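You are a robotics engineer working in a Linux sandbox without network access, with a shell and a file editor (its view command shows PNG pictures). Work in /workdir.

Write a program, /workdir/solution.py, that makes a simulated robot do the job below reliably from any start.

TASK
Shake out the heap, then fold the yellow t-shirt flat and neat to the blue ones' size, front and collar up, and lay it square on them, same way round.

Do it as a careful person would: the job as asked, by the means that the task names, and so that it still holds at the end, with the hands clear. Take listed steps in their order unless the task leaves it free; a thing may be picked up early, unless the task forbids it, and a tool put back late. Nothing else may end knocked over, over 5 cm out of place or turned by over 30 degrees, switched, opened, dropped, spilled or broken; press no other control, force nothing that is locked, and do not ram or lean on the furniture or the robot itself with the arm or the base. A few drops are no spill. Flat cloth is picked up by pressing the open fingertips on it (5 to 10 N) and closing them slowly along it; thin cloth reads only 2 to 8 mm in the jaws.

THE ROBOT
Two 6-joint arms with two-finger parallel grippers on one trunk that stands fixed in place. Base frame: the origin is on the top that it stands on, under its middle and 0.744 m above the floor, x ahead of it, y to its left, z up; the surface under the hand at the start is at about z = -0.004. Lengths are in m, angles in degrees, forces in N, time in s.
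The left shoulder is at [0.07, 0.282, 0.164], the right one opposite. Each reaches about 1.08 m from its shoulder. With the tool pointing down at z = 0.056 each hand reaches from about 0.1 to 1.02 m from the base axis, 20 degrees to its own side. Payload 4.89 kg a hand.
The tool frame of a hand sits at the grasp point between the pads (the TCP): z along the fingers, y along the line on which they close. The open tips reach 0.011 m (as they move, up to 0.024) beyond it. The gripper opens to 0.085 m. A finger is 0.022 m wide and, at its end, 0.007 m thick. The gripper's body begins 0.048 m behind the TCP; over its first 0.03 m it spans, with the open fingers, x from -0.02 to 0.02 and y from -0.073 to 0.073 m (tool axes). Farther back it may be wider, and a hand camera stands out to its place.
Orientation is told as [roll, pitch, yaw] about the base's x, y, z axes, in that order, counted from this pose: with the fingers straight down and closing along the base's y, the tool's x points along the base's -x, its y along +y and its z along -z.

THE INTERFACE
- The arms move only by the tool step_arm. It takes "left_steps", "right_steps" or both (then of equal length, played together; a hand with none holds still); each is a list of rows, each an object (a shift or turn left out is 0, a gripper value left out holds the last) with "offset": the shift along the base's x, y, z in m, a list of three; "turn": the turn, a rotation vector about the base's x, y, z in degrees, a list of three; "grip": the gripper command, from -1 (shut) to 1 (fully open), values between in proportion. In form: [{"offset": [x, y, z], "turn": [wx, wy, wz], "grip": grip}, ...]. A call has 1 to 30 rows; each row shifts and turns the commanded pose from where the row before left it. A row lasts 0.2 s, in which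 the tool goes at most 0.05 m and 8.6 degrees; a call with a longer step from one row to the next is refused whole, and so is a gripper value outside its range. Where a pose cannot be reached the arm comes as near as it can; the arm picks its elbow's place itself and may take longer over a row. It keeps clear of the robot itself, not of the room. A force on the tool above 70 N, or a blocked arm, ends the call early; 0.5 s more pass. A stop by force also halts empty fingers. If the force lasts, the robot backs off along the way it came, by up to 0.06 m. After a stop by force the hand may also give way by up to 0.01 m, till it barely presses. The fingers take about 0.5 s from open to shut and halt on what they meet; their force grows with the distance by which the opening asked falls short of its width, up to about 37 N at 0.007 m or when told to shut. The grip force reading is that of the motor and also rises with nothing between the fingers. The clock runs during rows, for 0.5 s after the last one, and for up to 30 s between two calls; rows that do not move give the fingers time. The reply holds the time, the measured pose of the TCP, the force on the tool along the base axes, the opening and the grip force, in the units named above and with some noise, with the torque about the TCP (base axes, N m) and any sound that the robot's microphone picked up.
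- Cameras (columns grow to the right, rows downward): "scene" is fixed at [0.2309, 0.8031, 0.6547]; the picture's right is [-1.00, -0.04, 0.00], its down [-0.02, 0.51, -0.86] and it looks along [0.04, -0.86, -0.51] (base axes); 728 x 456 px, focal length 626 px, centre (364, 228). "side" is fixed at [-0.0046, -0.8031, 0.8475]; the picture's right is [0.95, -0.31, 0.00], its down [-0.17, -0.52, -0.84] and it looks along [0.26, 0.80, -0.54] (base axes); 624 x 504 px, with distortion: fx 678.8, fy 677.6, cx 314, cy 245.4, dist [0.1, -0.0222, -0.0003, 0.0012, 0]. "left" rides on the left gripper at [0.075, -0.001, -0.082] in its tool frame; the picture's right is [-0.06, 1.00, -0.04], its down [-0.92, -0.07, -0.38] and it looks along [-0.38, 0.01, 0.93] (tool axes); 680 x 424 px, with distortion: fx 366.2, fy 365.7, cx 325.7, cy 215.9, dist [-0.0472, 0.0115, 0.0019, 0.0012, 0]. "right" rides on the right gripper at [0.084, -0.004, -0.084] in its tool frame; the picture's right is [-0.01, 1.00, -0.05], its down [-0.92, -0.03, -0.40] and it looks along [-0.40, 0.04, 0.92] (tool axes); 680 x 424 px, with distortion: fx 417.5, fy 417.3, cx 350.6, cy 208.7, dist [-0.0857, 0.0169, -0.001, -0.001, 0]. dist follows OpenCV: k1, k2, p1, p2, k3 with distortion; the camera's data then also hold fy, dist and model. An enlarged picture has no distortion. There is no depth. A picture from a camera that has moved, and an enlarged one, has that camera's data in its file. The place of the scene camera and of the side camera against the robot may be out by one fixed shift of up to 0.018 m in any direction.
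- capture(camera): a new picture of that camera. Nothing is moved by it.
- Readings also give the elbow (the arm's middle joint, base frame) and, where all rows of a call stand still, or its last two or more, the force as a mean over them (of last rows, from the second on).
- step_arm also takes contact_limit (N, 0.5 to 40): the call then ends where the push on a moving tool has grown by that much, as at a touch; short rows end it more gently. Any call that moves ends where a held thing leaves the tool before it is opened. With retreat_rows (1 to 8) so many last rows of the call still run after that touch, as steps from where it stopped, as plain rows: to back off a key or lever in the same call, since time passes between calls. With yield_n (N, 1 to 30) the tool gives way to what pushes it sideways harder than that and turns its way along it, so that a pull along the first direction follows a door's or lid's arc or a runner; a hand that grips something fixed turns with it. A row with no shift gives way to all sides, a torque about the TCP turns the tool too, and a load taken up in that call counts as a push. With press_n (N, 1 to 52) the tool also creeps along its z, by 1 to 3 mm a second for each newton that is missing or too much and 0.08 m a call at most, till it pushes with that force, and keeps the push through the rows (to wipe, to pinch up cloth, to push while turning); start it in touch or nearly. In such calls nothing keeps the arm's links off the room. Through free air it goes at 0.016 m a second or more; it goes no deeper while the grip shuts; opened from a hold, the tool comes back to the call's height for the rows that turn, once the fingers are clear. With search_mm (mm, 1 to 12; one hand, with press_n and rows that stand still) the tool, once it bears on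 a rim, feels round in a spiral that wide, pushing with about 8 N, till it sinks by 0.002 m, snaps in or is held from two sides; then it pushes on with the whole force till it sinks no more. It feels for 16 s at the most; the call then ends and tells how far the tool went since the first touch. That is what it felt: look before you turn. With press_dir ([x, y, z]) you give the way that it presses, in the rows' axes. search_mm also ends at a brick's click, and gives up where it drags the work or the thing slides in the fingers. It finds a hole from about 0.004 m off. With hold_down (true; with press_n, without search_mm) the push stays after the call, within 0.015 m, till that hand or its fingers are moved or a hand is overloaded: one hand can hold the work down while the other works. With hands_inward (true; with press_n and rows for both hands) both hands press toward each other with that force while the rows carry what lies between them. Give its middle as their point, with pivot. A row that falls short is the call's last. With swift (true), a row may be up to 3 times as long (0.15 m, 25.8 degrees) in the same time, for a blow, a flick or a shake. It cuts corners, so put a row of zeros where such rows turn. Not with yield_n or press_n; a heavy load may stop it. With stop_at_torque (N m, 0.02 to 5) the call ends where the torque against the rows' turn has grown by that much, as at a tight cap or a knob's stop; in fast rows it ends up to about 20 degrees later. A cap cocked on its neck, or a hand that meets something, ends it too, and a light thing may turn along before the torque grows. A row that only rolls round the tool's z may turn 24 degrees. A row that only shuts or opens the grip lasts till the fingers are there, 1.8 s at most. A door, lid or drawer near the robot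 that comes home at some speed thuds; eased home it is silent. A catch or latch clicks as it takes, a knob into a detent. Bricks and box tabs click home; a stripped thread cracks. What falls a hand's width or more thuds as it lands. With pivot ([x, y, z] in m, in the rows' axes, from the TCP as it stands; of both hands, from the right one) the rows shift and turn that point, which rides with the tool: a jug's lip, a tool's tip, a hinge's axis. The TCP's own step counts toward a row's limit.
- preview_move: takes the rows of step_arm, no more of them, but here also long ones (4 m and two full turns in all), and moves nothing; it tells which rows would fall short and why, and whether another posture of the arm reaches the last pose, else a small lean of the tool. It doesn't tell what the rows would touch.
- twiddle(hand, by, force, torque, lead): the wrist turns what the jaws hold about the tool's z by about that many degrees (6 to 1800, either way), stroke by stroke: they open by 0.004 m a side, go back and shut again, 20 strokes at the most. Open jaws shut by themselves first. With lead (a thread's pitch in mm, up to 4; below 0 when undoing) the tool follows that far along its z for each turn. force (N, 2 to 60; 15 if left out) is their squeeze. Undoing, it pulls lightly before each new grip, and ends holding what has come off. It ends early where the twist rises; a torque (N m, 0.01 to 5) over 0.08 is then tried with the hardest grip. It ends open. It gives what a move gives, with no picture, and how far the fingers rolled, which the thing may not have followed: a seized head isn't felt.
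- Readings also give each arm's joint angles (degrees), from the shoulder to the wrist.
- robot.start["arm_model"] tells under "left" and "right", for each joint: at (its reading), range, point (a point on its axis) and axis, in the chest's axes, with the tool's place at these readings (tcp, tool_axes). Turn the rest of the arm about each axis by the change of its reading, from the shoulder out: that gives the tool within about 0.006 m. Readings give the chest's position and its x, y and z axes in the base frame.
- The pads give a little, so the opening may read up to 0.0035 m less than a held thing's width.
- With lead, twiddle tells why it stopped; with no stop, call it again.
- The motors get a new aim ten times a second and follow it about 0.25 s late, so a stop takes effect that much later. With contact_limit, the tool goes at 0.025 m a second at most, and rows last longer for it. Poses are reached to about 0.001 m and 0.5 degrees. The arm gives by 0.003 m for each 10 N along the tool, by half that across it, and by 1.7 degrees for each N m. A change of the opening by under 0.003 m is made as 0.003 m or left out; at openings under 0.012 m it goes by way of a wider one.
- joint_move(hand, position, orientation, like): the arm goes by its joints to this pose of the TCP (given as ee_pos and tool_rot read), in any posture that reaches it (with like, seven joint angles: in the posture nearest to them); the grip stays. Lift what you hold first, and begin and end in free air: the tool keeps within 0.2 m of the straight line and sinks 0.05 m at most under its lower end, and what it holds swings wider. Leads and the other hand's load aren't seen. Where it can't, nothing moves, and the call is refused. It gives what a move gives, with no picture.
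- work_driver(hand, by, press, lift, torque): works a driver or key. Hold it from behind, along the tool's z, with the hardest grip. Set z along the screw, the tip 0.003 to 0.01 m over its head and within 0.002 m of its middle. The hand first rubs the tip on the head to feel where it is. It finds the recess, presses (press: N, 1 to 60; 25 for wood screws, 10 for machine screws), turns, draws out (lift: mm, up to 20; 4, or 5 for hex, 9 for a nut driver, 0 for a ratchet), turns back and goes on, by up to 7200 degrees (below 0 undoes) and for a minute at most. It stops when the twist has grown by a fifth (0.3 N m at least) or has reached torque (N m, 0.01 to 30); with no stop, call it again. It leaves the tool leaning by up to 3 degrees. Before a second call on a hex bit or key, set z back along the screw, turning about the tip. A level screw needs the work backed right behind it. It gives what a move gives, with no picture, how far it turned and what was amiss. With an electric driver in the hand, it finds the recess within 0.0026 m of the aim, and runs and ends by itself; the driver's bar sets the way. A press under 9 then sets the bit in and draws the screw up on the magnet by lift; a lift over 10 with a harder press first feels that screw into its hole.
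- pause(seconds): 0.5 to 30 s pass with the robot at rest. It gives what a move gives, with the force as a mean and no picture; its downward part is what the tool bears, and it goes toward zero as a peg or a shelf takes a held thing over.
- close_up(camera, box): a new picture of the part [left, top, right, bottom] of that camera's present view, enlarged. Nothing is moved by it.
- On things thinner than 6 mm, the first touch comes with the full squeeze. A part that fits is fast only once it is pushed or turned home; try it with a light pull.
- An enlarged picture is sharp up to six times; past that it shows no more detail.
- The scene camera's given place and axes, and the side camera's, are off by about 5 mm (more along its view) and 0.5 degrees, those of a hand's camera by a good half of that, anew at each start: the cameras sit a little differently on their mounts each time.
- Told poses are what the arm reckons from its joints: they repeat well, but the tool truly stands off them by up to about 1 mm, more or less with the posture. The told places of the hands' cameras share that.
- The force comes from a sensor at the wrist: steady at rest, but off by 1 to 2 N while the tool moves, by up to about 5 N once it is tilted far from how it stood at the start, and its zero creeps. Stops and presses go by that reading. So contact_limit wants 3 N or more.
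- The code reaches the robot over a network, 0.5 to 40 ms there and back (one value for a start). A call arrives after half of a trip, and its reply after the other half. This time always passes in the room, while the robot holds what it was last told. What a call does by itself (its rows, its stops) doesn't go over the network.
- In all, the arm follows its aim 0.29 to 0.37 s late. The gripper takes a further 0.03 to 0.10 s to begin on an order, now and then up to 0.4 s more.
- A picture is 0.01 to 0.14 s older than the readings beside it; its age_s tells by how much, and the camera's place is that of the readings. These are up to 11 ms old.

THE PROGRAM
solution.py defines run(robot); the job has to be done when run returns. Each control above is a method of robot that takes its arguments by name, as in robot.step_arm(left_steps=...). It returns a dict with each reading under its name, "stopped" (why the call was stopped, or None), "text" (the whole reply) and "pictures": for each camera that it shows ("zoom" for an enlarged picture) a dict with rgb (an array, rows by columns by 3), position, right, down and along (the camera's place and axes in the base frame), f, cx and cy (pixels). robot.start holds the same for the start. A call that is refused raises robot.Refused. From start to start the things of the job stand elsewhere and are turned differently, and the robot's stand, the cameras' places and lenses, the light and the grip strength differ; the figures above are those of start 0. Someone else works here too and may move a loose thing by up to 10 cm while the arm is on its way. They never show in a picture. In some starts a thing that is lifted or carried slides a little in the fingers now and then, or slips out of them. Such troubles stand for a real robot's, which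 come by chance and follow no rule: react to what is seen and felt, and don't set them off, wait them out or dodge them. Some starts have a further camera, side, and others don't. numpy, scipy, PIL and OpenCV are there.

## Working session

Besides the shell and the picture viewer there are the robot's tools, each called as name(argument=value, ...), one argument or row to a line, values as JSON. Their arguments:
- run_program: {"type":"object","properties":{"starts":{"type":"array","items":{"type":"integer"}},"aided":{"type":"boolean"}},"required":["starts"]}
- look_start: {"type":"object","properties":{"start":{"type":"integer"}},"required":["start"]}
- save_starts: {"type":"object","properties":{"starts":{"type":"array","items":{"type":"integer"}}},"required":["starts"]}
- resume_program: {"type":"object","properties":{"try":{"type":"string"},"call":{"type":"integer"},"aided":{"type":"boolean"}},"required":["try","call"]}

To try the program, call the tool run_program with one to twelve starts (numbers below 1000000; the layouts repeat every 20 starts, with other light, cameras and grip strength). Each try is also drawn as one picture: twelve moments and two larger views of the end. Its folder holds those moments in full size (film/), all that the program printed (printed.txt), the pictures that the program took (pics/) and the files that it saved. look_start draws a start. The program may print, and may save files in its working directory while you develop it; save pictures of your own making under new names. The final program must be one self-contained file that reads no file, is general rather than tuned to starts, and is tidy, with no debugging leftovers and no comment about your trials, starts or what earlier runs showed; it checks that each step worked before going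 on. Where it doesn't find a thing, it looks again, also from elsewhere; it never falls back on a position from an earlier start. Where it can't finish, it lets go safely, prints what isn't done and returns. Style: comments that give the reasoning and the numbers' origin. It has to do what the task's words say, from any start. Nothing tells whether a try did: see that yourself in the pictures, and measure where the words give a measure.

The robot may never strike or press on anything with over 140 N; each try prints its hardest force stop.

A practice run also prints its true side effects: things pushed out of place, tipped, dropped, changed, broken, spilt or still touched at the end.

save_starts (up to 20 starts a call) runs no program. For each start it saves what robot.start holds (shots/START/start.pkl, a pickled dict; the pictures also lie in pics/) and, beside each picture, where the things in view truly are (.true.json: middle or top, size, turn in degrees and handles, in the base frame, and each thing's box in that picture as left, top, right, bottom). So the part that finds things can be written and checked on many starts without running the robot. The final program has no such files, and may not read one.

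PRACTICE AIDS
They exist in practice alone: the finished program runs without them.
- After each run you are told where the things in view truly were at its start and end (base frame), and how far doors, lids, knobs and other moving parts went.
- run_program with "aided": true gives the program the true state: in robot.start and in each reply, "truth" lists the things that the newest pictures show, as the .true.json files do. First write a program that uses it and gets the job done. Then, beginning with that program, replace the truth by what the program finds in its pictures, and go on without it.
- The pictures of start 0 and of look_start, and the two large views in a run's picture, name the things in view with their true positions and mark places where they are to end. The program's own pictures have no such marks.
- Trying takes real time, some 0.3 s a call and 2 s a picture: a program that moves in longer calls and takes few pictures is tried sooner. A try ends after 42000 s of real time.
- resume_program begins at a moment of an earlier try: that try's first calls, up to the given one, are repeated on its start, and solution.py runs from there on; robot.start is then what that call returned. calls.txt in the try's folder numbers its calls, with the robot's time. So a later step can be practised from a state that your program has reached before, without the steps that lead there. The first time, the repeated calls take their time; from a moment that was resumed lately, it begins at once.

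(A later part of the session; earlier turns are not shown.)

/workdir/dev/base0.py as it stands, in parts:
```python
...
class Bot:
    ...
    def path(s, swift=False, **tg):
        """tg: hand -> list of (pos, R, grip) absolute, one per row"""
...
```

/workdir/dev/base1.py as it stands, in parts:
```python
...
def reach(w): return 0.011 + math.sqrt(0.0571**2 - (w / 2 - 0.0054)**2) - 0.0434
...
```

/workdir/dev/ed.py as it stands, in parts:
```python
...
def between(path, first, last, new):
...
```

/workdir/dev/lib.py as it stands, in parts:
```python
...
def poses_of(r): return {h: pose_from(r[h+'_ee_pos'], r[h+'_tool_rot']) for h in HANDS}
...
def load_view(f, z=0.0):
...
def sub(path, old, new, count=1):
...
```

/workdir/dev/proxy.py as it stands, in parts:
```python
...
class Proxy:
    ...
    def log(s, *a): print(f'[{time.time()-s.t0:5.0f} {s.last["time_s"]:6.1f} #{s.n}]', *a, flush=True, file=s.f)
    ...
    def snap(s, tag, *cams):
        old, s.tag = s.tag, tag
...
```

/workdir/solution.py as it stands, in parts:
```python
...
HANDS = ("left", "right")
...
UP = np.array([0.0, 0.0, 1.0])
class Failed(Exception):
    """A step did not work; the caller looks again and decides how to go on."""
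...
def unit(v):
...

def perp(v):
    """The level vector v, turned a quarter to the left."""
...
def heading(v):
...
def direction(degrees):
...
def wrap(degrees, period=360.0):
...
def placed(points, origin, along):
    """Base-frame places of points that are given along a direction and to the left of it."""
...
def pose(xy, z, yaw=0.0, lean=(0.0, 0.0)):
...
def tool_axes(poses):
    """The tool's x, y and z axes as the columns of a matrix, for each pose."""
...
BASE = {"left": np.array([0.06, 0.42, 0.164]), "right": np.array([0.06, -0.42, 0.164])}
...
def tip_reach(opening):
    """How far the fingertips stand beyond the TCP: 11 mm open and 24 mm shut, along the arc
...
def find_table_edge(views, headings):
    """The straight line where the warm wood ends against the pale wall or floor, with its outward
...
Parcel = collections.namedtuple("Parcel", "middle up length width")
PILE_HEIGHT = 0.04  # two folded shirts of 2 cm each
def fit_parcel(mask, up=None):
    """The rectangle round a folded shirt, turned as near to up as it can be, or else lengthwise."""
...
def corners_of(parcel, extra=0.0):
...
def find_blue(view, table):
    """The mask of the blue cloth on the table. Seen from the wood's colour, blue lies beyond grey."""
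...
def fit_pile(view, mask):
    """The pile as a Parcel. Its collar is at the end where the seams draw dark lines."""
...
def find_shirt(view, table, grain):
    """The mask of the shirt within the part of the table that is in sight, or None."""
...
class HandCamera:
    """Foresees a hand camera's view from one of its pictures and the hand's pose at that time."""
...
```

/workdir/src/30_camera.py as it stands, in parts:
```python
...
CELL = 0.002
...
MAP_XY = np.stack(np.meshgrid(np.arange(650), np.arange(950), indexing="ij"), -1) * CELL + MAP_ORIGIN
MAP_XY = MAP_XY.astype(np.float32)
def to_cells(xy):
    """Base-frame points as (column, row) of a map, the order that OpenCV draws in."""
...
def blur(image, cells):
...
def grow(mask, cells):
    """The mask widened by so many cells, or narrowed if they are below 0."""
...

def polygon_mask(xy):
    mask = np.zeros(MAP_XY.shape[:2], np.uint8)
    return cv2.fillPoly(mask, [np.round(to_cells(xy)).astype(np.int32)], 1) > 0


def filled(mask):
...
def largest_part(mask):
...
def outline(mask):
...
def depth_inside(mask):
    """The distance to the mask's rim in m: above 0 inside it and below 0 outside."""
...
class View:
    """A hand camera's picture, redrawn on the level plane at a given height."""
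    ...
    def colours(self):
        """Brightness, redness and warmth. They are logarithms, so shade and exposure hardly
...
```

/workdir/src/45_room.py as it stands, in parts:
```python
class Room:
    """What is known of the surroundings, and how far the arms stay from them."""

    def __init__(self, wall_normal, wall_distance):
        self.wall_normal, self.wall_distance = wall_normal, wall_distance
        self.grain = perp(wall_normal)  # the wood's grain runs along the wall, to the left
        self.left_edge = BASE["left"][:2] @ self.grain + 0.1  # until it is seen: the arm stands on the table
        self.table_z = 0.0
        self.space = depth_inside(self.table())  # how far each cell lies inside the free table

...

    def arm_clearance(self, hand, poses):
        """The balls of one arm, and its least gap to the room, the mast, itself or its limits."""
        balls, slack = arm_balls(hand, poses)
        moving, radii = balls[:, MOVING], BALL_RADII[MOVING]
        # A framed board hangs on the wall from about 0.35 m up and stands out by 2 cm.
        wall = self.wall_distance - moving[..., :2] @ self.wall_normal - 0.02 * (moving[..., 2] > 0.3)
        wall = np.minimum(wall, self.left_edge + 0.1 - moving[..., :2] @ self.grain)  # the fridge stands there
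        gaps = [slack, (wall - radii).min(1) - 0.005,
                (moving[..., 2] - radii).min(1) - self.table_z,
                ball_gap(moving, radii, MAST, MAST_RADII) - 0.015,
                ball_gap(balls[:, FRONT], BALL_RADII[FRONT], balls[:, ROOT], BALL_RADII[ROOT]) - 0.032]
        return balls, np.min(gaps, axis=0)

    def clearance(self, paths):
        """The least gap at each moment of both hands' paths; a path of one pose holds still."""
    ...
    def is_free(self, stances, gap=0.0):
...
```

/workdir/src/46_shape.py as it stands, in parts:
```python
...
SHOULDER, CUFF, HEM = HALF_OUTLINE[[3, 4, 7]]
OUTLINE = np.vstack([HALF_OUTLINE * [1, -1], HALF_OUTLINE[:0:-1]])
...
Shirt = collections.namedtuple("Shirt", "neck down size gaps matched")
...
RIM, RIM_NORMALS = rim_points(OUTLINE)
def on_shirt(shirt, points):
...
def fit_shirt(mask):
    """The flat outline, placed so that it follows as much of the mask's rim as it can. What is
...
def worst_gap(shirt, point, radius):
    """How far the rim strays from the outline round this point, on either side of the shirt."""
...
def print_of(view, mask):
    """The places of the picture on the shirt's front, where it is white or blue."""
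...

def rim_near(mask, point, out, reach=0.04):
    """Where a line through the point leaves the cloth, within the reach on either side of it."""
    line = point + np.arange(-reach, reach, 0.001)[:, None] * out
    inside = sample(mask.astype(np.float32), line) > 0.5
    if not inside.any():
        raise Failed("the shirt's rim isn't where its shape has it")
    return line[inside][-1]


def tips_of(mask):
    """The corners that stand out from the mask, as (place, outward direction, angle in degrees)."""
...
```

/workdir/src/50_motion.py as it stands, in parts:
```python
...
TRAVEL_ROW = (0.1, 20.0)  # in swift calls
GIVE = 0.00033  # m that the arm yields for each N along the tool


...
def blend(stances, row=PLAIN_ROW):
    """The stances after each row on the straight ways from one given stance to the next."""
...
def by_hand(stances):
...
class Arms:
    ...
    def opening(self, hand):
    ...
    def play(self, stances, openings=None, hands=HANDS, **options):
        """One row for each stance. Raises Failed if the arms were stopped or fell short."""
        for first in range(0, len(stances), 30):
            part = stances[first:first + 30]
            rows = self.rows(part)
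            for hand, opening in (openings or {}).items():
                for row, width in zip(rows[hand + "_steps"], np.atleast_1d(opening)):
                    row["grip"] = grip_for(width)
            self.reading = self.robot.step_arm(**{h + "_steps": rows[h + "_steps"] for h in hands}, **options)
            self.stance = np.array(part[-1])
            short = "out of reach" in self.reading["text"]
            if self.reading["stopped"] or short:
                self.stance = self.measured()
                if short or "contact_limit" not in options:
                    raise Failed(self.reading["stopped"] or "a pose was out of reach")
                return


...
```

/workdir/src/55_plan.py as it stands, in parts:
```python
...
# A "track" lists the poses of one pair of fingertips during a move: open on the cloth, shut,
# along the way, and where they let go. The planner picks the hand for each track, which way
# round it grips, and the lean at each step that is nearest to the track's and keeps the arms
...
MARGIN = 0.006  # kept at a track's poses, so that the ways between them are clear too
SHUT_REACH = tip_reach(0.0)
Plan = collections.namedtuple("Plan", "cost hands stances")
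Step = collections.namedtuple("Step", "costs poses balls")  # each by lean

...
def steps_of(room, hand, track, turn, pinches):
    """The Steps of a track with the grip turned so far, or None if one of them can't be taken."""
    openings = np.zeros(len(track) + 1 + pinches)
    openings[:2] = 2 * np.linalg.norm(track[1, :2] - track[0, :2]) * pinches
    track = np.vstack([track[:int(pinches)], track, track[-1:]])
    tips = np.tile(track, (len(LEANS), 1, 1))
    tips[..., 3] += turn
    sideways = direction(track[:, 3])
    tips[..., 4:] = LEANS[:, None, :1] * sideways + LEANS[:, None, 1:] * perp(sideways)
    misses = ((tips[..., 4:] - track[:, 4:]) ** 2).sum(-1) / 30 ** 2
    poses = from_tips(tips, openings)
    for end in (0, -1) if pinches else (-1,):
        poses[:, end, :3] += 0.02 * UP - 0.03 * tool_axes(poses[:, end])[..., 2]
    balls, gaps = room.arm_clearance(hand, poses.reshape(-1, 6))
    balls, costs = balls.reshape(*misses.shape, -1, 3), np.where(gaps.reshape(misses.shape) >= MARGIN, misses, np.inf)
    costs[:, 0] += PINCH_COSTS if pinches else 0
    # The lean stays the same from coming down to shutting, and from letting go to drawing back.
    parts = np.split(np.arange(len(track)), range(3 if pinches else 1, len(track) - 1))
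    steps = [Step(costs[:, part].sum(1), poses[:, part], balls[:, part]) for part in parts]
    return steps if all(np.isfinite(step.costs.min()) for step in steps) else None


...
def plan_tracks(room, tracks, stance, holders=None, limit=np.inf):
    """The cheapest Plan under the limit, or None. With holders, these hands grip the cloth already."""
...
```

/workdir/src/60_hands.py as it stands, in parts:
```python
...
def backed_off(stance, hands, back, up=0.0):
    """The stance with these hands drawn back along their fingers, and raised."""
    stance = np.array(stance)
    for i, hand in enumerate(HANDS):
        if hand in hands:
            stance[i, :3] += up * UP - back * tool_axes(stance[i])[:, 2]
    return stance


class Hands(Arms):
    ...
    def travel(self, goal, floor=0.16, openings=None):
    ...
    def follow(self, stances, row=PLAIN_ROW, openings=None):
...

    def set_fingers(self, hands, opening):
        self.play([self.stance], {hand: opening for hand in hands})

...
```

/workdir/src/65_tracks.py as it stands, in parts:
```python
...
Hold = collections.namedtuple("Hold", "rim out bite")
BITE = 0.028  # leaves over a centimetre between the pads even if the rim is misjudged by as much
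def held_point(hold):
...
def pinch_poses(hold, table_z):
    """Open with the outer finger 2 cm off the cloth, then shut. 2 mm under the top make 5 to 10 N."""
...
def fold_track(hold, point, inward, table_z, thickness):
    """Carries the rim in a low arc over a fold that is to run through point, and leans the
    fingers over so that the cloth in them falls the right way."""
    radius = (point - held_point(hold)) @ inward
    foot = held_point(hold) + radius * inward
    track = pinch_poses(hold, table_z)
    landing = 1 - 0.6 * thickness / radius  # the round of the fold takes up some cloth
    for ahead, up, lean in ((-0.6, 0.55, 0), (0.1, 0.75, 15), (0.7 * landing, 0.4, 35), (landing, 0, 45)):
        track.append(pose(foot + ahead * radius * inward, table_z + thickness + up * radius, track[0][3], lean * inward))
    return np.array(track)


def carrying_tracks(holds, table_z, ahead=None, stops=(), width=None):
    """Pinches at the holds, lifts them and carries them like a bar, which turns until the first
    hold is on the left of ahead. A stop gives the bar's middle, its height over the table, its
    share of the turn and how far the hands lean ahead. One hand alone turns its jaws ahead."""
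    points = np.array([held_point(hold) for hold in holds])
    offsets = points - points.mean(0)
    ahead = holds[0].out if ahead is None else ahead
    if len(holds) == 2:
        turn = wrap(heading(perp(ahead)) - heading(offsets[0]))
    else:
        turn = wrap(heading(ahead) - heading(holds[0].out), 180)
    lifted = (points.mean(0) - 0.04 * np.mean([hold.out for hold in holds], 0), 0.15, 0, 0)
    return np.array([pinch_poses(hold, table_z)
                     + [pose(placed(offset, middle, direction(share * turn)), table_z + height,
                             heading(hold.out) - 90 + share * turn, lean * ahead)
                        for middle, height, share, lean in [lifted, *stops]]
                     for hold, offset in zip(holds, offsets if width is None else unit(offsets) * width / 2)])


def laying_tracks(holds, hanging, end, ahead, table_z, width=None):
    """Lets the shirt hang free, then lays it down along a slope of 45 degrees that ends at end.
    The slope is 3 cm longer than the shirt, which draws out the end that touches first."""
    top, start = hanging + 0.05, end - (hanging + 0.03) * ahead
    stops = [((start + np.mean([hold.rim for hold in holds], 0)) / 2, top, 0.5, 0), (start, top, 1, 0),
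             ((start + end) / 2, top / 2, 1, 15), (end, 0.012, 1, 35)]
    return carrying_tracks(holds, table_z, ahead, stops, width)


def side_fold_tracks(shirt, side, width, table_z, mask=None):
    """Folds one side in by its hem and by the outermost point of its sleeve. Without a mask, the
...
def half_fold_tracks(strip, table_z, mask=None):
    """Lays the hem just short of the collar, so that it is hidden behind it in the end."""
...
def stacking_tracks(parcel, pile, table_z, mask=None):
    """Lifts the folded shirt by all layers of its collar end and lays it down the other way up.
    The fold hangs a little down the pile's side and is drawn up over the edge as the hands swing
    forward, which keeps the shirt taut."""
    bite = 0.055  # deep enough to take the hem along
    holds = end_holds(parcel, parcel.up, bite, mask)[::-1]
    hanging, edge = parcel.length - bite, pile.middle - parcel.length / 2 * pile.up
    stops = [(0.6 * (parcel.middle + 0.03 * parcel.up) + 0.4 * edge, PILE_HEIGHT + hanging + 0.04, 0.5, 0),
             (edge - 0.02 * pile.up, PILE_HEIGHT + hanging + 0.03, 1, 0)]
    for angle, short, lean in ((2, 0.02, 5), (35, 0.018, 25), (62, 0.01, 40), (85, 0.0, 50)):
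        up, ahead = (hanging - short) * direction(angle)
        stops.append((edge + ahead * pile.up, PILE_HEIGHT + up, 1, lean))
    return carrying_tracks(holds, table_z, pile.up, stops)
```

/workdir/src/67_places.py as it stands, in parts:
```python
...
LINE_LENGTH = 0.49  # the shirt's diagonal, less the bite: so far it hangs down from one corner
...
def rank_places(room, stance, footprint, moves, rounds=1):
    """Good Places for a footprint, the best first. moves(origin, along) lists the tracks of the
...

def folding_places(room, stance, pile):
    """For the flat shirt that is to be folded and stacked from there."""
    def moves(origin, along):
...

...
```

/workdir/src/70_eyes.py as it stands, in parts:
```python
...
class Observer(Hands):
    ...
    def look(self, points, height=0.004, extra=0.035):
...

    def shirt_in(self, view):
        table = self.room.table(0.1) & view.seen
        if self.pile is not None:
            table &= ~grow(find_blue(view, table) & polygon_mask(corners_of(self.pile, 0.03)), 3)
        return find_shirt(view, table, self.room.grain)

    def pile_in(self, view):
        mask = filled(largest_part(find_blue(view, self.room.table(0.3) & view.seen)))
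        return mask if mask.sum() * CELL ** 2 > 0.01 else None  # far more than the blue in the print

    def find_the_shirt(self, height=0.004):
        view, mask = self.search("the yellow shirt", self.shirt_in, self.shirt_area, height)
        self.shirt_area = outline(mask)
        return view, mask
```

```bash
cd /workdir && python3 - <<'EOF'
exec(open('dev/ed.py').read())
# wipe is the tracks' last pose
sub('src/55_plan.py','''# along the way, and where they let go. The planner''','''# along the way, where they let go, and where they have stroked the cloth flat. The planner''')
sub('src/55_plan.py','''    track = np.vstack([track[:int(pinches)]''','''    openings[-2:] = RELEASE
    track = np.vstack([track[:int(pinches)]''')
sub('src/55_plan.py','len(track) - 1))','len(track) - 2))')
sub('src/55_plan.py','SHUT_REACH = tip_reach(0.0)\n','SHUT_REACH = tip_reach(0.0)\nRELEASE = 0.022  # the opening that frees the cloth without disturbing it\n')
sub('src/65_tracks.py','''    return np.array(track)
''','''    return np.array(track + [track[-1] + pose(0.7 * hold.bite * inward, 0.003)])
''')
sub('src/65_tracks.py','(end, 0.012, 1, 35)]','(end, 0.012, 1, 35), (end + 0.7 * BITE * ahead, 0.01, 1, 35)]')
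between('src/65_tracks.py','def carrying_tracks','def laying_tracks','''def carrying_tracks(holds, table_z, ahead=None, stops=(), width=None):
    """Pinches at the holds, lifts them and carries them like a bar. On the way to the first stop it
    turns until the first hold is on the left of ahead; one hand alone turns its jaws that way.
    A stop gives the bar's middle, its height over the table, and how far the hands lean ahead."""
    points = np.array([held_point(hold) for hold in holds])
    start, offsets = points.mean(0), points - points.mean(0)
    way = [(start - 0.04 * np.mean([hold.out for hold in holds], 0), 0.15, 0.0, np.zeros(2))]
    if stops:
        if len(holds) == 2:
            turn = wrap(heading(perp(ahead)) - heading(offsets[0]))
        else:
            turn = wrap(heading(ahead) - heading(holds[0].out), 180)
        way += [(start + share * (stops[0][0] - start), stops[0][1], share * turn, np.zeros(2)) for share in (0.33, 0.67)]
        way += [(middle, height, turn, lean * ahead) for middle, height, lean in stops]
    return np.array([pinch_poses(hold, table_z)
                     + [pose(placed(offset, middle, direction(turn)), table_z + height, heading(hold.out) - 90 + turn, lean)
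                        for middle, height, turn, lean in way]
                     for hold, offset in zip(holds, offsets if width is None else unit(offsets) * width / 2)])


''')
between('src/65_tracks.py','    stops = [((start + np.mean','    return carrying','''    stops = [(start, top, 0), ((start + end) / 2, top / 2, 15), (end, 0.012, 30), (end + 0.7 * BITE * ahead, 0.01, 30)]
''')
between('src/65_tracks.py','    stops = [(0.6 * (parcel',None,'''    stops = [(edge - 0.02 * pile.up, PILE_HEIGHT + hanging + 0.035, 0)]
    for angle, short, lean in ((2, 0.02, 5), (35, 0.018, 25), (62, 0.01, 40), (85, 0.0, 50)):
        up, ahead = (hanging - short) * direction(angle)
        stops.append((edge + ahead * pile.up, PILE_HEIGHT + up, lean))
    stops.append((stops[-1][0] + 0.7 * bite * pile.up, PILE_HEIGHT + 0.022, 50))
    return carrying_tracks(holds, table_z, pile.up, stops)
''')
sub('src/50_motion.py','''                for row, width in zip(rows[hand + "_steps"], np.atleast_1d(opening)):''','''                for row, width in zip(rows[hand + "_steps"], np.atleast_1d(opening)[first:]):''')
between('src/60_hands.py','    def set_fingers',None,'''    def holds_cloth(self, hand):
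        return 0.0005 < self.opening(hand) < 0.018

    def pinch(self, plan, floor=0.11):
        """The inner finger holds the cloth still while the outer one sweeps its rim up. For that
        the hand moves inward by half of what the fingers close."""
        above, at, shut = plan.stances[:3]
        wide = {hand: 2 * np.linalg.norm(by_hand(shut - at)[hand][:2]) + 0.004 for hand in plan.hands}
        self.travel(above, floor, wide)
        self.follow([backed_off(at, plan.hands, 0.0, up) for up in (0.022, 0.007, 0.0)])
        shares = np.array([0.3, 0.6, 1.0, 1.0])
        self.play([at + (shut - at) * share for share in shares], {h: wide[h] * (1 - shares) for h in plan.hands})
        if not all(self.holds_cloth(hand) for hand in plan.hands):
            raise Failed("the fingers didn't catch the cloth")

    def finish(self, plan, first, row):
        """Follows the plan from this stance on, lets go, strokes the cloth flat and draws back."""
        self.follow(plan.stances[first:-2], row)
        self.follow(plan.stances[-3:], (0.025, 8.0), {hand: RELEASE for hand in plan.hands})

    def shake(self):
        """Jerks the hands down and up, so that what clings together falls apart."""
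        top = self.stance
        low = backed_off(top, filter(self.holds_cloth, HANDS), 0.0, -0.07)
        if self.room.is_free([top, low]):
            self.play([low, top] * 3, swift=True)

    def pull_taut(self):
        """Moves the hands apart until the cloth pulls, and gives the width at which it hangs straight."""
        def tips():
            return self.stance[:, :3] + SHUT_REACH * tool_axes(self.stance)[..., 2]

        apart = np.outer([1, -1], pose(unit(tips()[0] - tips()[1]), 0))
        way = self.stance + np.arange(1, 9)[:, None, None] * 0.005 * apart
        way = way[np.minimum.accumulate(self.room.clearance(by_hand(way))) > 0]
        self.play(way, contact_limit=3.0)
        return np.linalg.norm(tips()[0] - tips()[1]) - 0.015 * bool(self.reading["stopped"])

    def drop_back(self):
        """Sets down whatever is held, right where the hands are, and draws them back from it."""
        shut = [hand for hand in HANDS if self.opening(hand) < 0.02]
        for height in (0.08, 0.16, 0.3):
            low = self.stance.copy()
            low[[self.holds_cloth(hand) for hand in HANDS] & (low[:, 2] > height), 2] = height
            if self.room.is_free([self.stance, low]):
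                self.follow([low])
                break
        self.play([self.stance], {hand: 2 * RELEASE for hand in shut})
        self.follow([backed_off(self.stance, [h for h, now in by_hand(self.stance).items() if now[2] < 0.1], 0.03, 0.02)])
''')
sub('src/60_hands.py','''    stance = np.array(stance)
    for i, hand in enumerate(HANDS):
        if hand in hands:
            stance[i, :3] += up * UP - back * tool_axes(stance[i])[:, 2]
''','''    stance = np.array(stance)
    for i in map(HANDS.index, hands):
        stance[i, :3] += up * UP - back * tool_axes(stance[i])[:, 2]
''')

between('src/45_room.py','        self.space = ','    def arm_clearance','''        self.space = None  # how far each cell lies inside the bare table

    def table(self, beyond_right_arm=0.0):
        """The mask of the table's top. At the back and on the right, it is sure to reach as far as
        the robot's feet stand on it."""
        feet = np.array([BASE["left"][:2], BASE["right"][:2]])
        ahead, left = MAP_XY @ self.wall_normal, MAP_XY @ self.grain
        top = (ahead < self.wall_distance - 0.012) & (ahead > min(*feet @ self.wall_normal, 0) - 0.05)
        return top & (left < self.left_edge - 0.012) & (left > feet[1] @ self.grain - beyond_right_arm)

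''')
sub('src/45_room.py','''
class Room:''','''

# ---------------------------------------------------------------------------- the room
# The arms stand on square plates of 0.2 m, and the mast on a round foot.
FEET = (np.abs(np.abs(MAP_XY - [0.06, 0]) - [0, 0.42]).max(-1) < 0.104) | (np.linalg.norm(MAP_XY, axis=-1) < 0.055)


class Room:''')
between('src/70_eyes.py','    def shirt_in',None,'''    def shirt_in(self, view):
        table = self.room.table(0.25) & view.seen
        table &= ~grow(grow(FEET, 6) & (view.colours()[..., 2] < 0.3), 3)
        blue = find_blue(view, table)
        pile = blue & (grow(grow(blue, -12), 20) | polygon_mask(corners_of(self.pile, 0.03)))
        return find_shirt(view, table & ~grow(pile, 3), self.room.grain)

    def pile_in(self, view):
        mask = filled(largest_part(find_blue(view, self.room.table(0.3) & view.seen & ~FEET)))
        return mask if area_of(mask) > 0.01 else None  # far more than the blue in the print

    def find_the_shirt(self, height=0.004):
        view, mask = self.search("the yellow shirt", self.shirt_in, self.shirt_area, height)
        self.shirt_area = outline(mask)
        blue = self.pile_in(view)
        if blue is not None and area_of(blue & ~polygon_mask(corners_of(self.pile, 0.04))) > 0.001:
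            self.find_the_pile()  # it has been moved
        return view, mask

    def find_the_pile(self):
        expected = self.pile and corners_of(self.pile)
        self.pile = fit_pile(*self.search("the pile of blue shirts", self.pile_in, expected, PILE_HEIGHT - 0.005))
        self.room.space = depth_inside(self.room.table() & ~FEET & ~polygon_mask(corners_of(self.pile)))

    def find_the_table(self):
        """The wall must be known before the arms move; the hands look at its foot from the start."""
        views = [View(self.robot.start["pictures"][hand], hand, by_hand(self.stance), 0.0) for hand in HANDS]
        self.room = Room(direction(0.0), self.stance[:, 0].max() + 0.08)
        for left in (0.45, None):
            normal, distance, length = find_table_edge(views, np.arange(-50, 50, 0.5))
            if length > 0.1:
                self.room = Room(normal, distance)
            if left:
                corner = self.room.wall_distance * self.room.wall_normal + self.room.left_edge * self.room.grain
                views.append(self.look(placed([[-0.05, -0.1], [-0.3, -0.1], [-0.3, 0.3]], corner, self.room.wall_normal), 0.0))
        _, distance, length = find_table_edge(views[-1:], [heading(self.room.grain)])
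        if length > 0.1:
            self.room.left_edge = distance

    def touch_the_table(self, shirt_mask):
        """Finds the table's height with the fingertips, on a bare spot."""
        room = self.room
        gaps = np.minimum(room.space, -depth_inside(shirt_mask))[::15, ::15].ravel()
        spots = MAP_XY[::15, ::15].reshape(-1, 2)[np.argsort(-gaps)[:20]]
        plans = (plan_tracks(room, [[pose(spot, z) for z in (-0.01, -0.01, 0.03, 0.03)]], self.stance, limit=0.1) for spot in spots)
        plan = next(filter(None, plans), None)
        if plan is None:
            raise Failed("no bare spot of the table is in reach")
        self.travel(plan.stances[0], 0.16, {plan.hands[0]: 0.04})
        self.play(blend([self.stance, backed_off(self.stance, plan.hands, 0.07)], (0.005, 8.0)), hands=plan.hands, contact_limit=4.0)
        if not self.reading["stopped"]:
            raise Failed("the table isn't at the height of the robot's feet")
        room.table_z = by_hand(self.stance)[plan.hands[0]][2] - tip_reach(0.04)
        self.follow(plan.stances[:1])
''')
sub('src/30_camera.py','def polygon_mask','''def area_of(mask):
    return mask.sum() * CELL ** 2


def polygon_mask''')
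EOF
cat > src/80_job.py <<'EOF'


# ---------------------------------------------------------------------------- the job

class Folder(Observer):
    """Each step looks at the shirt, moves it once, and leaves it lying on the table."""

    def __init__(self, robot):
        super().__init__(robot)
        self.ranked, self.ranked_for = {}, None

    def places(self, ranking):
        """A ranking of places takes some seconds, so it is kept while the pile stays where it is."""
        if self.ranked_for is None or np.linalg.norm(self.ranked_for - self.pile.middle) > 0.02:
            self.ranked, self.ranked_for = {}, self.pile.middle
        if ranking not in self.ranked:
            self.ranked[ranking] = ranking(self.room, self.stance, self.pile)
        return self.ranked[ranking]

    def planned(self, tracks):
        plan = plan_tracks(self.room, tracks, self.stance)
        if plan is None:
            raise Failed("the hands can't reach the shirt where it lies")
        return plan

    def best_laying(self, options, hanging, holders=None):
        """Of the options (cost, holds, end, ahead), the one that costs least with its plan."""
        best, bound = (None, None), np.inf
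        for option in sorted(options, key=lambda one: one[0])[:80]:
            if option[0] < bound - 1:
                tracks = laying_tracks(option[1], hanging, *option[2:], self.room.table_z)
                plan = plan_tracks(self.room, tracks[:, -4:] if holders else tracks, self.stance, holders, bound - option[0])
                if plan:
                    best, bound = (plan, option[1:]), option[0] + plan.cost
        return best

    def shake_and_lay(self, options, hanging, floor=0.11):
        """Takes the shirt up, shakes it and lays it down. Gives the way it was drawn, or None if
        none of the options can be reached."""
        plan, option = self.best_laying(options, hanging)
        if plan is None:
            return None
        holds, end, ahead = option
        width = np.linalg.norm(holds[0].rim - holds[-1].rim)
        self.shirt_area = np.vstack([self.shirt_area, end])
        self.pinch(plan, floor)
        self.follow(plan.stances[3:-4], CARRY_ROW)
        if len(holds) == 2:
            tracks = laying_tracks(holds, hanging, end, ahead, self.room.table_z, self.pull_taut())
            taut = plan_tracks(self.room, tracks[:, -4:], self.stance, plan.hands)
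            if taut and self.room.is_free([self.stance, taut.stances[0]]):
                plan = taut
            self.follow(plan.stances[-5:-4])
        self.shake()
        self.finish(plan, -4, LAY_ROW)
        side = 0.24 if width else 0.08
        self.shirt_area = placed([[0.02, side], [0.02, -side], [-hanging, side], [-hanging, -side]], end, ahead)
        return ahead

    def draw_out(self, mask, drawn, bite):
        """Hangs the shirt up by one tip and lays it in a line. What hung lowest, and so lies last,
        is a hem corner or a cuff; that tip is the one to take the next time."""
        tips = tips_of(mask)
        last = min((rim @ drawn for rim, _, _ in tips), default=0.0)
        options = [(place.cost + angle / 10 + 100 * (rim @ drawn - last), [Hold(rim, out, bite)], place.origin, place.along)
                   for rim, out, angle in tips for place in self.places(line_places)[:8]]
        return self.shake_and_lay(options, LINE_LENGTH, 0.16)

    def spread_by_ends(self, mask, drawn):
        """Stretches the shirt between the two ends of its line. It then hangs flat but for one fold."""
        tips = sorted(tips_of(mask), key=lambda tip: tip[0] @ drawn)
        if np.linalg.norm(tips[0][0] - tips[-1][0]) < 0.43:
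            return None
        holds = [Hold(rim, unit(out + sign * drawn), BITE) for (rim, out, _), sign in ((tips[0], -1), (tips[-1], 1))]
        options = [(place.cost - 2 * perp(place.along) @ unit(pair[0].rim - pair[1].rim), pair, place.origin, place.along)
                   for pair in (holds, holds[::-1]) for place in self.places(spread_places)]
        return self.shake_and_lay(options, 0.32)

    def lay_flat(self, view, mask, shirt, by_hem):
        """Hangs the shirt up by its hem or its shoulders and lays it on its front, if possible
        where it can be folded."""
        sign = 1 if by_hem else -1
        holds = []
        for side in (sign, -sign):  # the first is on the left, seen from the shirt's middle
            across = side * perp(shirt.down)
            if by_hem:
                point = rim_near(mask, on_shirt(shirt, (HEM - [0.035, 0]) * [1, side]), across)
                point, out = point - 0.02 * across + 0.03 * shirt.down, shirt.down
            else:
                point, out = on_shirt(shirt, SHOULDER * [1, side]), unit(0.4 * across - shirt.down)
            holds.append(Hold(rim_near(mask, point, out), out, BITE))
        if front_is_up(view, mask, shirt):
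            holds.reverse()
        held = HEM[0] * shirt.size - BITE if by_hem else SHOULDER[0] + BITE
        hanging = held + 0.01 if by_hem else HEM[0] * shirt.size - held
        final = self.places(folding_places)
        options = [(place.cost, holds, place.origin + held * place.along, sign * place.along) for place in final]
        drawn = self.shake_and_lay(options, hanging)
        if drawn is None:  # turn it as far as possible toward that place
            options = [(place.cost - 10 * face * place.along @ final[0].along, holds[::face],
                        place.origin + held * place.along, sign * place.along)
                       for place in self.places(flat_places) for face in (1, -1)]
            drawn = self.shake_and_lay(options, hanging)
        return drawn

    def ready_to_fold(self, view, mask, shirt, sleeve):
        """Whether the shirt lies flat on its front, with its sleeves this far out, and in reach."""
        body = np.abs(RIM[:, 1]) < HEM[1] + 0.001
        across = (outline(mask) - shirt.neck) @ perp(shirt.down)
        if front_is_up(view, mask, shirt) or shirt.matched[body].mean() < 0.8 or np.abs(shirt.gaps[body]).max() > 0.022 \
                or min(across.max(), -across.min()) < sleeve:
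            return False
        return all(plan_tracks(self.room, tracks, self.stance) for tracks in folding_moves(shirt, self.pile, self.room.table_z, mask))

    def shake_out(self):
        """Works the shirt from any state to lying flat on its front; gives its mask and its shape."""
        drawn, hung, flat = np.zeros(2), 0, 0  # how it was laid last, and how often in a row by one hand or flat
        for _ in range(30):
            view, mask = self.find_the_shirt()
            shirt = fit_shirt(mask)
            # A crumpled shirt covers under half of its 0.145 square metres, and its rim follows the
            # outline for less than 0.7 m, by chance.
            known = area_of(mask) > 0.075 and shirt.matched.sum() > 68
            try:
                if known and self.ready_to_fold(view, mask, shirt, 0.2 - 0.012 * flat):
                    return mask, shirt
                laid = None
                if known and flat < 6:
                    for by_hem, corner in ((True, HEM), (False, SHOULDER)):
                        if laid is None and worst_gap(shirt, corner, 0.06) < 0.03:
                            laid = self.lay_flat(view, mask, shirt, by_hem)
                flat = 0 if laid is None else flat + 1
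                if laid is None and hung >= 2:
                    laid = self.spread_by_ends(mask, drawn)
                hung = hung + 1 if laid is None else 0
                drawn = self.draw_out(mask, drawn, BITE if drawn.any() else 0.04) if laid is None else laid
                if drawn is None:
                    raise Failed("no tip of the shirt is in reach")
            except Failed as failure:
                print("Trying again:", failure)
                drawn, hung, flat = self.recover(), 1, 0
        raise Failed("the shirt doesn't come to lie flat")

    def recover(self):
        """If the shirt has slipped from one hand, the other lays it in a line. Else it is set down."""
        holders = [hand for hand in HANDS if self.holds_cloth(hand)]
        now = by_hand(self.stance)[holders[0]] if len(holders) == 1 else None
        if now is not None and now[2] > 0.08:
            hold = Hold(now[:2], direction(now[3] + 90), BITE)
            options = [(place.cost, [hold], place.origin, place.along) for place in self.places(line_places)]
            plan, option = self.best_laying(options, LINE_LENGTH, holders)
            if plan:
                self.travel(plan.stances[0], 0.4)
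                self.finish(plan, 1, LAY_ROW)
                self.shirt_area = np.array([option[1], option[1] - LINE_LENGTH * option[2]])
                return option[2]
        self.drop_back()
        return np.zeros(2)

    def fold_over(self, tracks, height):
        plan = self.planned(tracks)
        self.pinch(plan)
        self.finish(plan, 3, FOLD_ROW)
        return self.find_the_shirt(height)[1]

    def fold(self, mask, shirt):
        """Both sides go in over the back, then the hem goes up to the collar."""
        table_z, width = self.room.table_z, self.pile.width
        for side in (1, -1):
            mask = self.fold_over(side_fold_tracks(shirt, side, width, table_z, mask), 0.007)
        strip = fit_parcel(mask, -shirt.down)
        if abs(strip.width - width) > 0.025:
            raise Failed("the sides aren't folded straight")
        mask = self.fold_over(half_fold_tracks(strip, table_z, mask), 0.012)
        parcel = fit_parcel(mask, strip.up)
        if abs(parcel.length - self.pile.length) > 0.03:
            raise Failed("the shirt isn't folded in half")
        return mask, parcel

    def stack(self, mask, parcel):
        self.find_the_pile()
        plan = self.planned(stacking_tracks(parcel, self.pile, self.room.table_z, mask))
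        self.pinch(plan)
        self.follow(plan.stances[3:7], FOLD_ROW)
        self.finish(plan, 7, (0.03, 8.3))
        self.shirt_area = corners_of(self.pile)
        self.look(self.shirt_area, PILE_HEIGHT + 0.015)

    def work(self):
        self.find_the_table()
        self.find_the_pile()
        self.touch_the_table(self.find_the_shirt()[1])
        self.stack(*self.fold(*self.shake_out()))


def run(robot):
    Folder(robot).work()
EOF
python3 - <<'EOF'
exec(open('/workdir/dev/ed.py').read())
import re
s=open('src/67_places.py').read()
s=re.sub(r'def (line|spread|flat)_places\(room, stance\)',r'def \1_places(room, stance, pile)',s); open('src/67_places.py','w').write(s)
between('src/67_places.py','def folding_places',None,'''def folding_moves(shirt, pile, table_z, mask=None):
    """The tracks of all moves from the flat shirt to the pile, as they are to be expected."""
    strip, parcel = (Parcel(shirt.neck + size / 2 * shirt.down, -shirt.down, size, pile.width)
                     for size in shirt.size * HEM[0] * np.array([1, 0.5]))
    return [half_fold_tracks(strip, table_z), stacking_tracks(parcel, pile, table_z),
            *(side_fold_tracks(shirt, side, pile.width, table_z, mask) for side in (1, -1))]


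def folding_places(room, stance, pile):
    """For the flat shirt that is to be folded and stacked from there."""
    def moves(origin, along):
        return folding_moves(Shirt(origin, along, 1.0, None, None), pile, room.table_z)

    return rank_places(room, stance, OUTLINE, moves, 4)
''')
sub('src/46_shape.py','def rim_near','''def front_is_up(view, mask, shirt):
    return (np.linalg.norm(print_of(view, mask) - on_shirt(shirt, [0.11, 0]), axis=1) < 0.06).sum() > 30


def rim_near''')
sub('src/50_motion.py','GIVE = 0.00033  # m that the arm yields for each N along the tool\n','''CARRY_ROW = (0.085, 16.0)
LAY_ROW = (0.06, 12.0)
FOLD_ROW = (0.042, 12.0)
''')
EOF
cat > dev/wrap.py <<'EOF'

# ---- development wrapper: logs and keeps what the program saw
import traceback
_run = run
def _short(x):
    if isinstance(x, np.ndarray): return np.round(x, 3).tolist() if x.size < 13 else f'<{x.shape}>'
    if isinstance(x, (float, np.floating)): return round(float(x), 3)
    if isinstance(x, (tuple, list)): return [_short(y) for y in x] if len(x) < 8 else f'<{len(x)}>'
    return x if isinstance(x, (int, str, bool, type(None), np.bool_)) else type(x).__name__
def run(robot):
    robot = Proxy(robot); G = globals(); state = {}
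    def traced(owner, name, tag=False):
        f = G[name] if owner is None else getattr(owner, name)
        def g(*a, **k):
            t = time.process_time()
            if tag: robot.tag = name; robot.log('>>', name, *[_short(x) for x in a[1:] if not isinstance(x, View) and not (isinstance(x, np.ndarray) and x.size > 12)])
            r = f(*a, **k); robot.log('==', name, _short(r), f'cpu {time.process_time() - t:.1f}'); return r
        G.__setitem__(name, g) if owner is None else setattr(owner, name, g)
    for n in TRACE_F: traced(None, n)
    for n in TRACE_M: traced(Folder, n)
    for n in TRACE_T: traced(Folder, n, True)
    old = Folder.search
    def search(self, what, *a):
        v, m = old(self, what, *a); state['self'] = self
        with open(f'seen_{robot.n:03d}_{what.split()[1]}_{robot.tag}.pkl', 'wb') as f:
            pickle.dump(dict(pic=v.picture, hand=v.hand, poses=v.poses, height=self.room.table_z + a[-1], mask=np.packbits(m), truth=dict(robot.truth), stance=self.stance, pile=self.pile and tuple(self.pile),
                             room=(self.room.wall_normal, self.room.wall_distance, self.room.left_edge, self.room.table_z)), f)
        if robot.last['time_s'] - robot.start['time_s'] > SIM_LIMIT or os.path.exists('/workdir/STOP'): raise KeyboardInterrupt
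        return v, m
    Folder.search = search
    for n, cams in SNAPS.items():
        def mk(f, n=n, cams=cams):
            def g(self, *a, **k):
                try: return f(self, *a, **k)
                finally: robot.snap(n, *cams)
            return g
        setattr(Folder, n, mk(getattr(Folder, n)))
    try: G.get('dev_run', _run)(robot)
    except KeyboardInterrupt: robot.log('TIME LIMIT')
    except Exception: robot.log('EXC', traceback.format_exc())
    robot.log('END')
TRACE_F = ['fit_pile']
TRACE_M = ['best_laying', 'pull_taut', 'ready_to_fold', 'planned']
TRACE_T = ['draw_out', 'spread_by_ends', 'lay_flat', 'recover', 'fold_over', 'stack']
SNAPS = {'shake': ('scene',)}
SIM_LIMIT = 190
EOF
cat > dev/fake.py <<'EOF'
# kinematic stand-in for the robot, to catch programming errors: shows a fixed table picture
exec(open('/workdir/dev/lib.py').read())
class Fake:
    Refused=RuntimeError
    def __init__(s,k):
        s.start=pickle.load(open(f'/workdir/shots/{k}/start.pkl','rb')); s.r={a:b for a,b in s.start.items() if a!='pictures'}; s.r['text']=''
        s.cams={h:HandCamera(s.start['pictures'][h],poses_of(s.r)[h]) for h in HANDS}
        vs=[load_view(f)[0] for p in ('005_left','008_left','003_right','009_right') for f in glob.glob(f'/workdir/runs/006_start{k}/cap_{p}*.pkl')]
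        num=sum(v.rgb*(blur(grow(v.seen,-12),6)[...,None]*v.seen[...,None]*3**i+1e-6) for i,v in enumerate(vs)); den=sum(blur(grow(v.seen,-12),6)[...,None]*v.seen[...,None]*3**i+1e-6 for i,v in enumerate(vs)); s.map=(num/den).astype(np.uint8)
    def step_arm(s,left_steps=None,right_steps=None,swift=False,contact_limit=None):
        s.r['stopped']=None
        for h,rows in (('left',left_steps),('right',right_steps)):
            for row in rows or []:
                assert np.linalg.norm(row['offset'])<=0.05*(3 if swift else 1) and np.linalg.norm(row['turn'])<=8.6*(3 if swift else 1),row
                s.r[h+'_ee_pos']=(np.array(s.r[h+'_ee_pos'])+row['offset']).round(4).tolist()
                s.r[h+'_tool_rot']=(Rotation.from_rotvec(row['turn'],degrees=True)*Rotation.from_euler('xyz',s.r[h+'_tool_rot'],degrees=True)).as_euler('xyz',degrees=True).tolist()
                if 'grip' in row: s.r[h+'_opening']=max(0.002,(row['grip']+1)/2*0.085)
                if contact_limit and s.r[h+'_ee_pos'][2]<0.02: s.r['stopped']='touch'; break
        s.r['time_s']+=0.2*len(left_steps or right_steps)+0.5; return dict(s.r)
    def capture(s,camera):
        if camera not in HANDS: return dict(pictures={camera:s.start['pictures'][camera]})
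        p=s.cams[camera].at(poses_of(s.r)[camera]); p['dist']=[0]*5; H,W=p['rgb'].shape[:2]; u,v=np.meshgrid(np.arange(W),np.arange(H))
        d=((u-p['cx'])/p['f'])[...,None]*p['right']+((v-p['cy'])/p.get('fy',p['f']))[...,None]*p['down']+p['along']
        xy=p['position'][:2]-d[...,:2]/d[...,2:]*p['position'][2]; p['rgb']=np.clip(cv2.remap(s.map,to_cells(xy).astype(np.float32),None,cv2.INTER_LINEAR)+np.random.normal(size=(H,W,3))*1.5,0,255).astype(np.uint8)
        return dict(pictures={camera:p})
os.makedirs('/tmp/fake_start1',exist_ok=True); os.chdir('/tmp/fake_start1'); os.system('rm -f *')
G={}; exec(open('/workdir/solution.py').read(),G); G['SIM_LIMIT']=float(sys.argv[2]); G['run'](Fake(int(sys.argv[1])))
EOF
cat src/*.py dev/proxy.py dev/wrap.py > solution.py; time python3 dev/fake.py 4 45; cut -c1-230 /tmp/fake_start1/log.txt
```

```text
[    0    0.0 #0] EXC Traceback (most recent call last):
  File "<string>", line 1440, in run
  File "<string>", line 1361, in run
  File "<string>", line 1354, in work
AttributeError: 'Folder' object has no attribute 'find_the_table'. Did you mean: 'find_the_shirt'?

[    0    0.0 #0] ENDTraceback (most recent call last):
  File "<stdin>", line 113, in <module>
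  File "<string>", line 2, in sub
AssertionError: ('src/45_room.py', '\nclass Room:')

real	0m0.678s
user	0m0.787s
sys	0m0.093s
```

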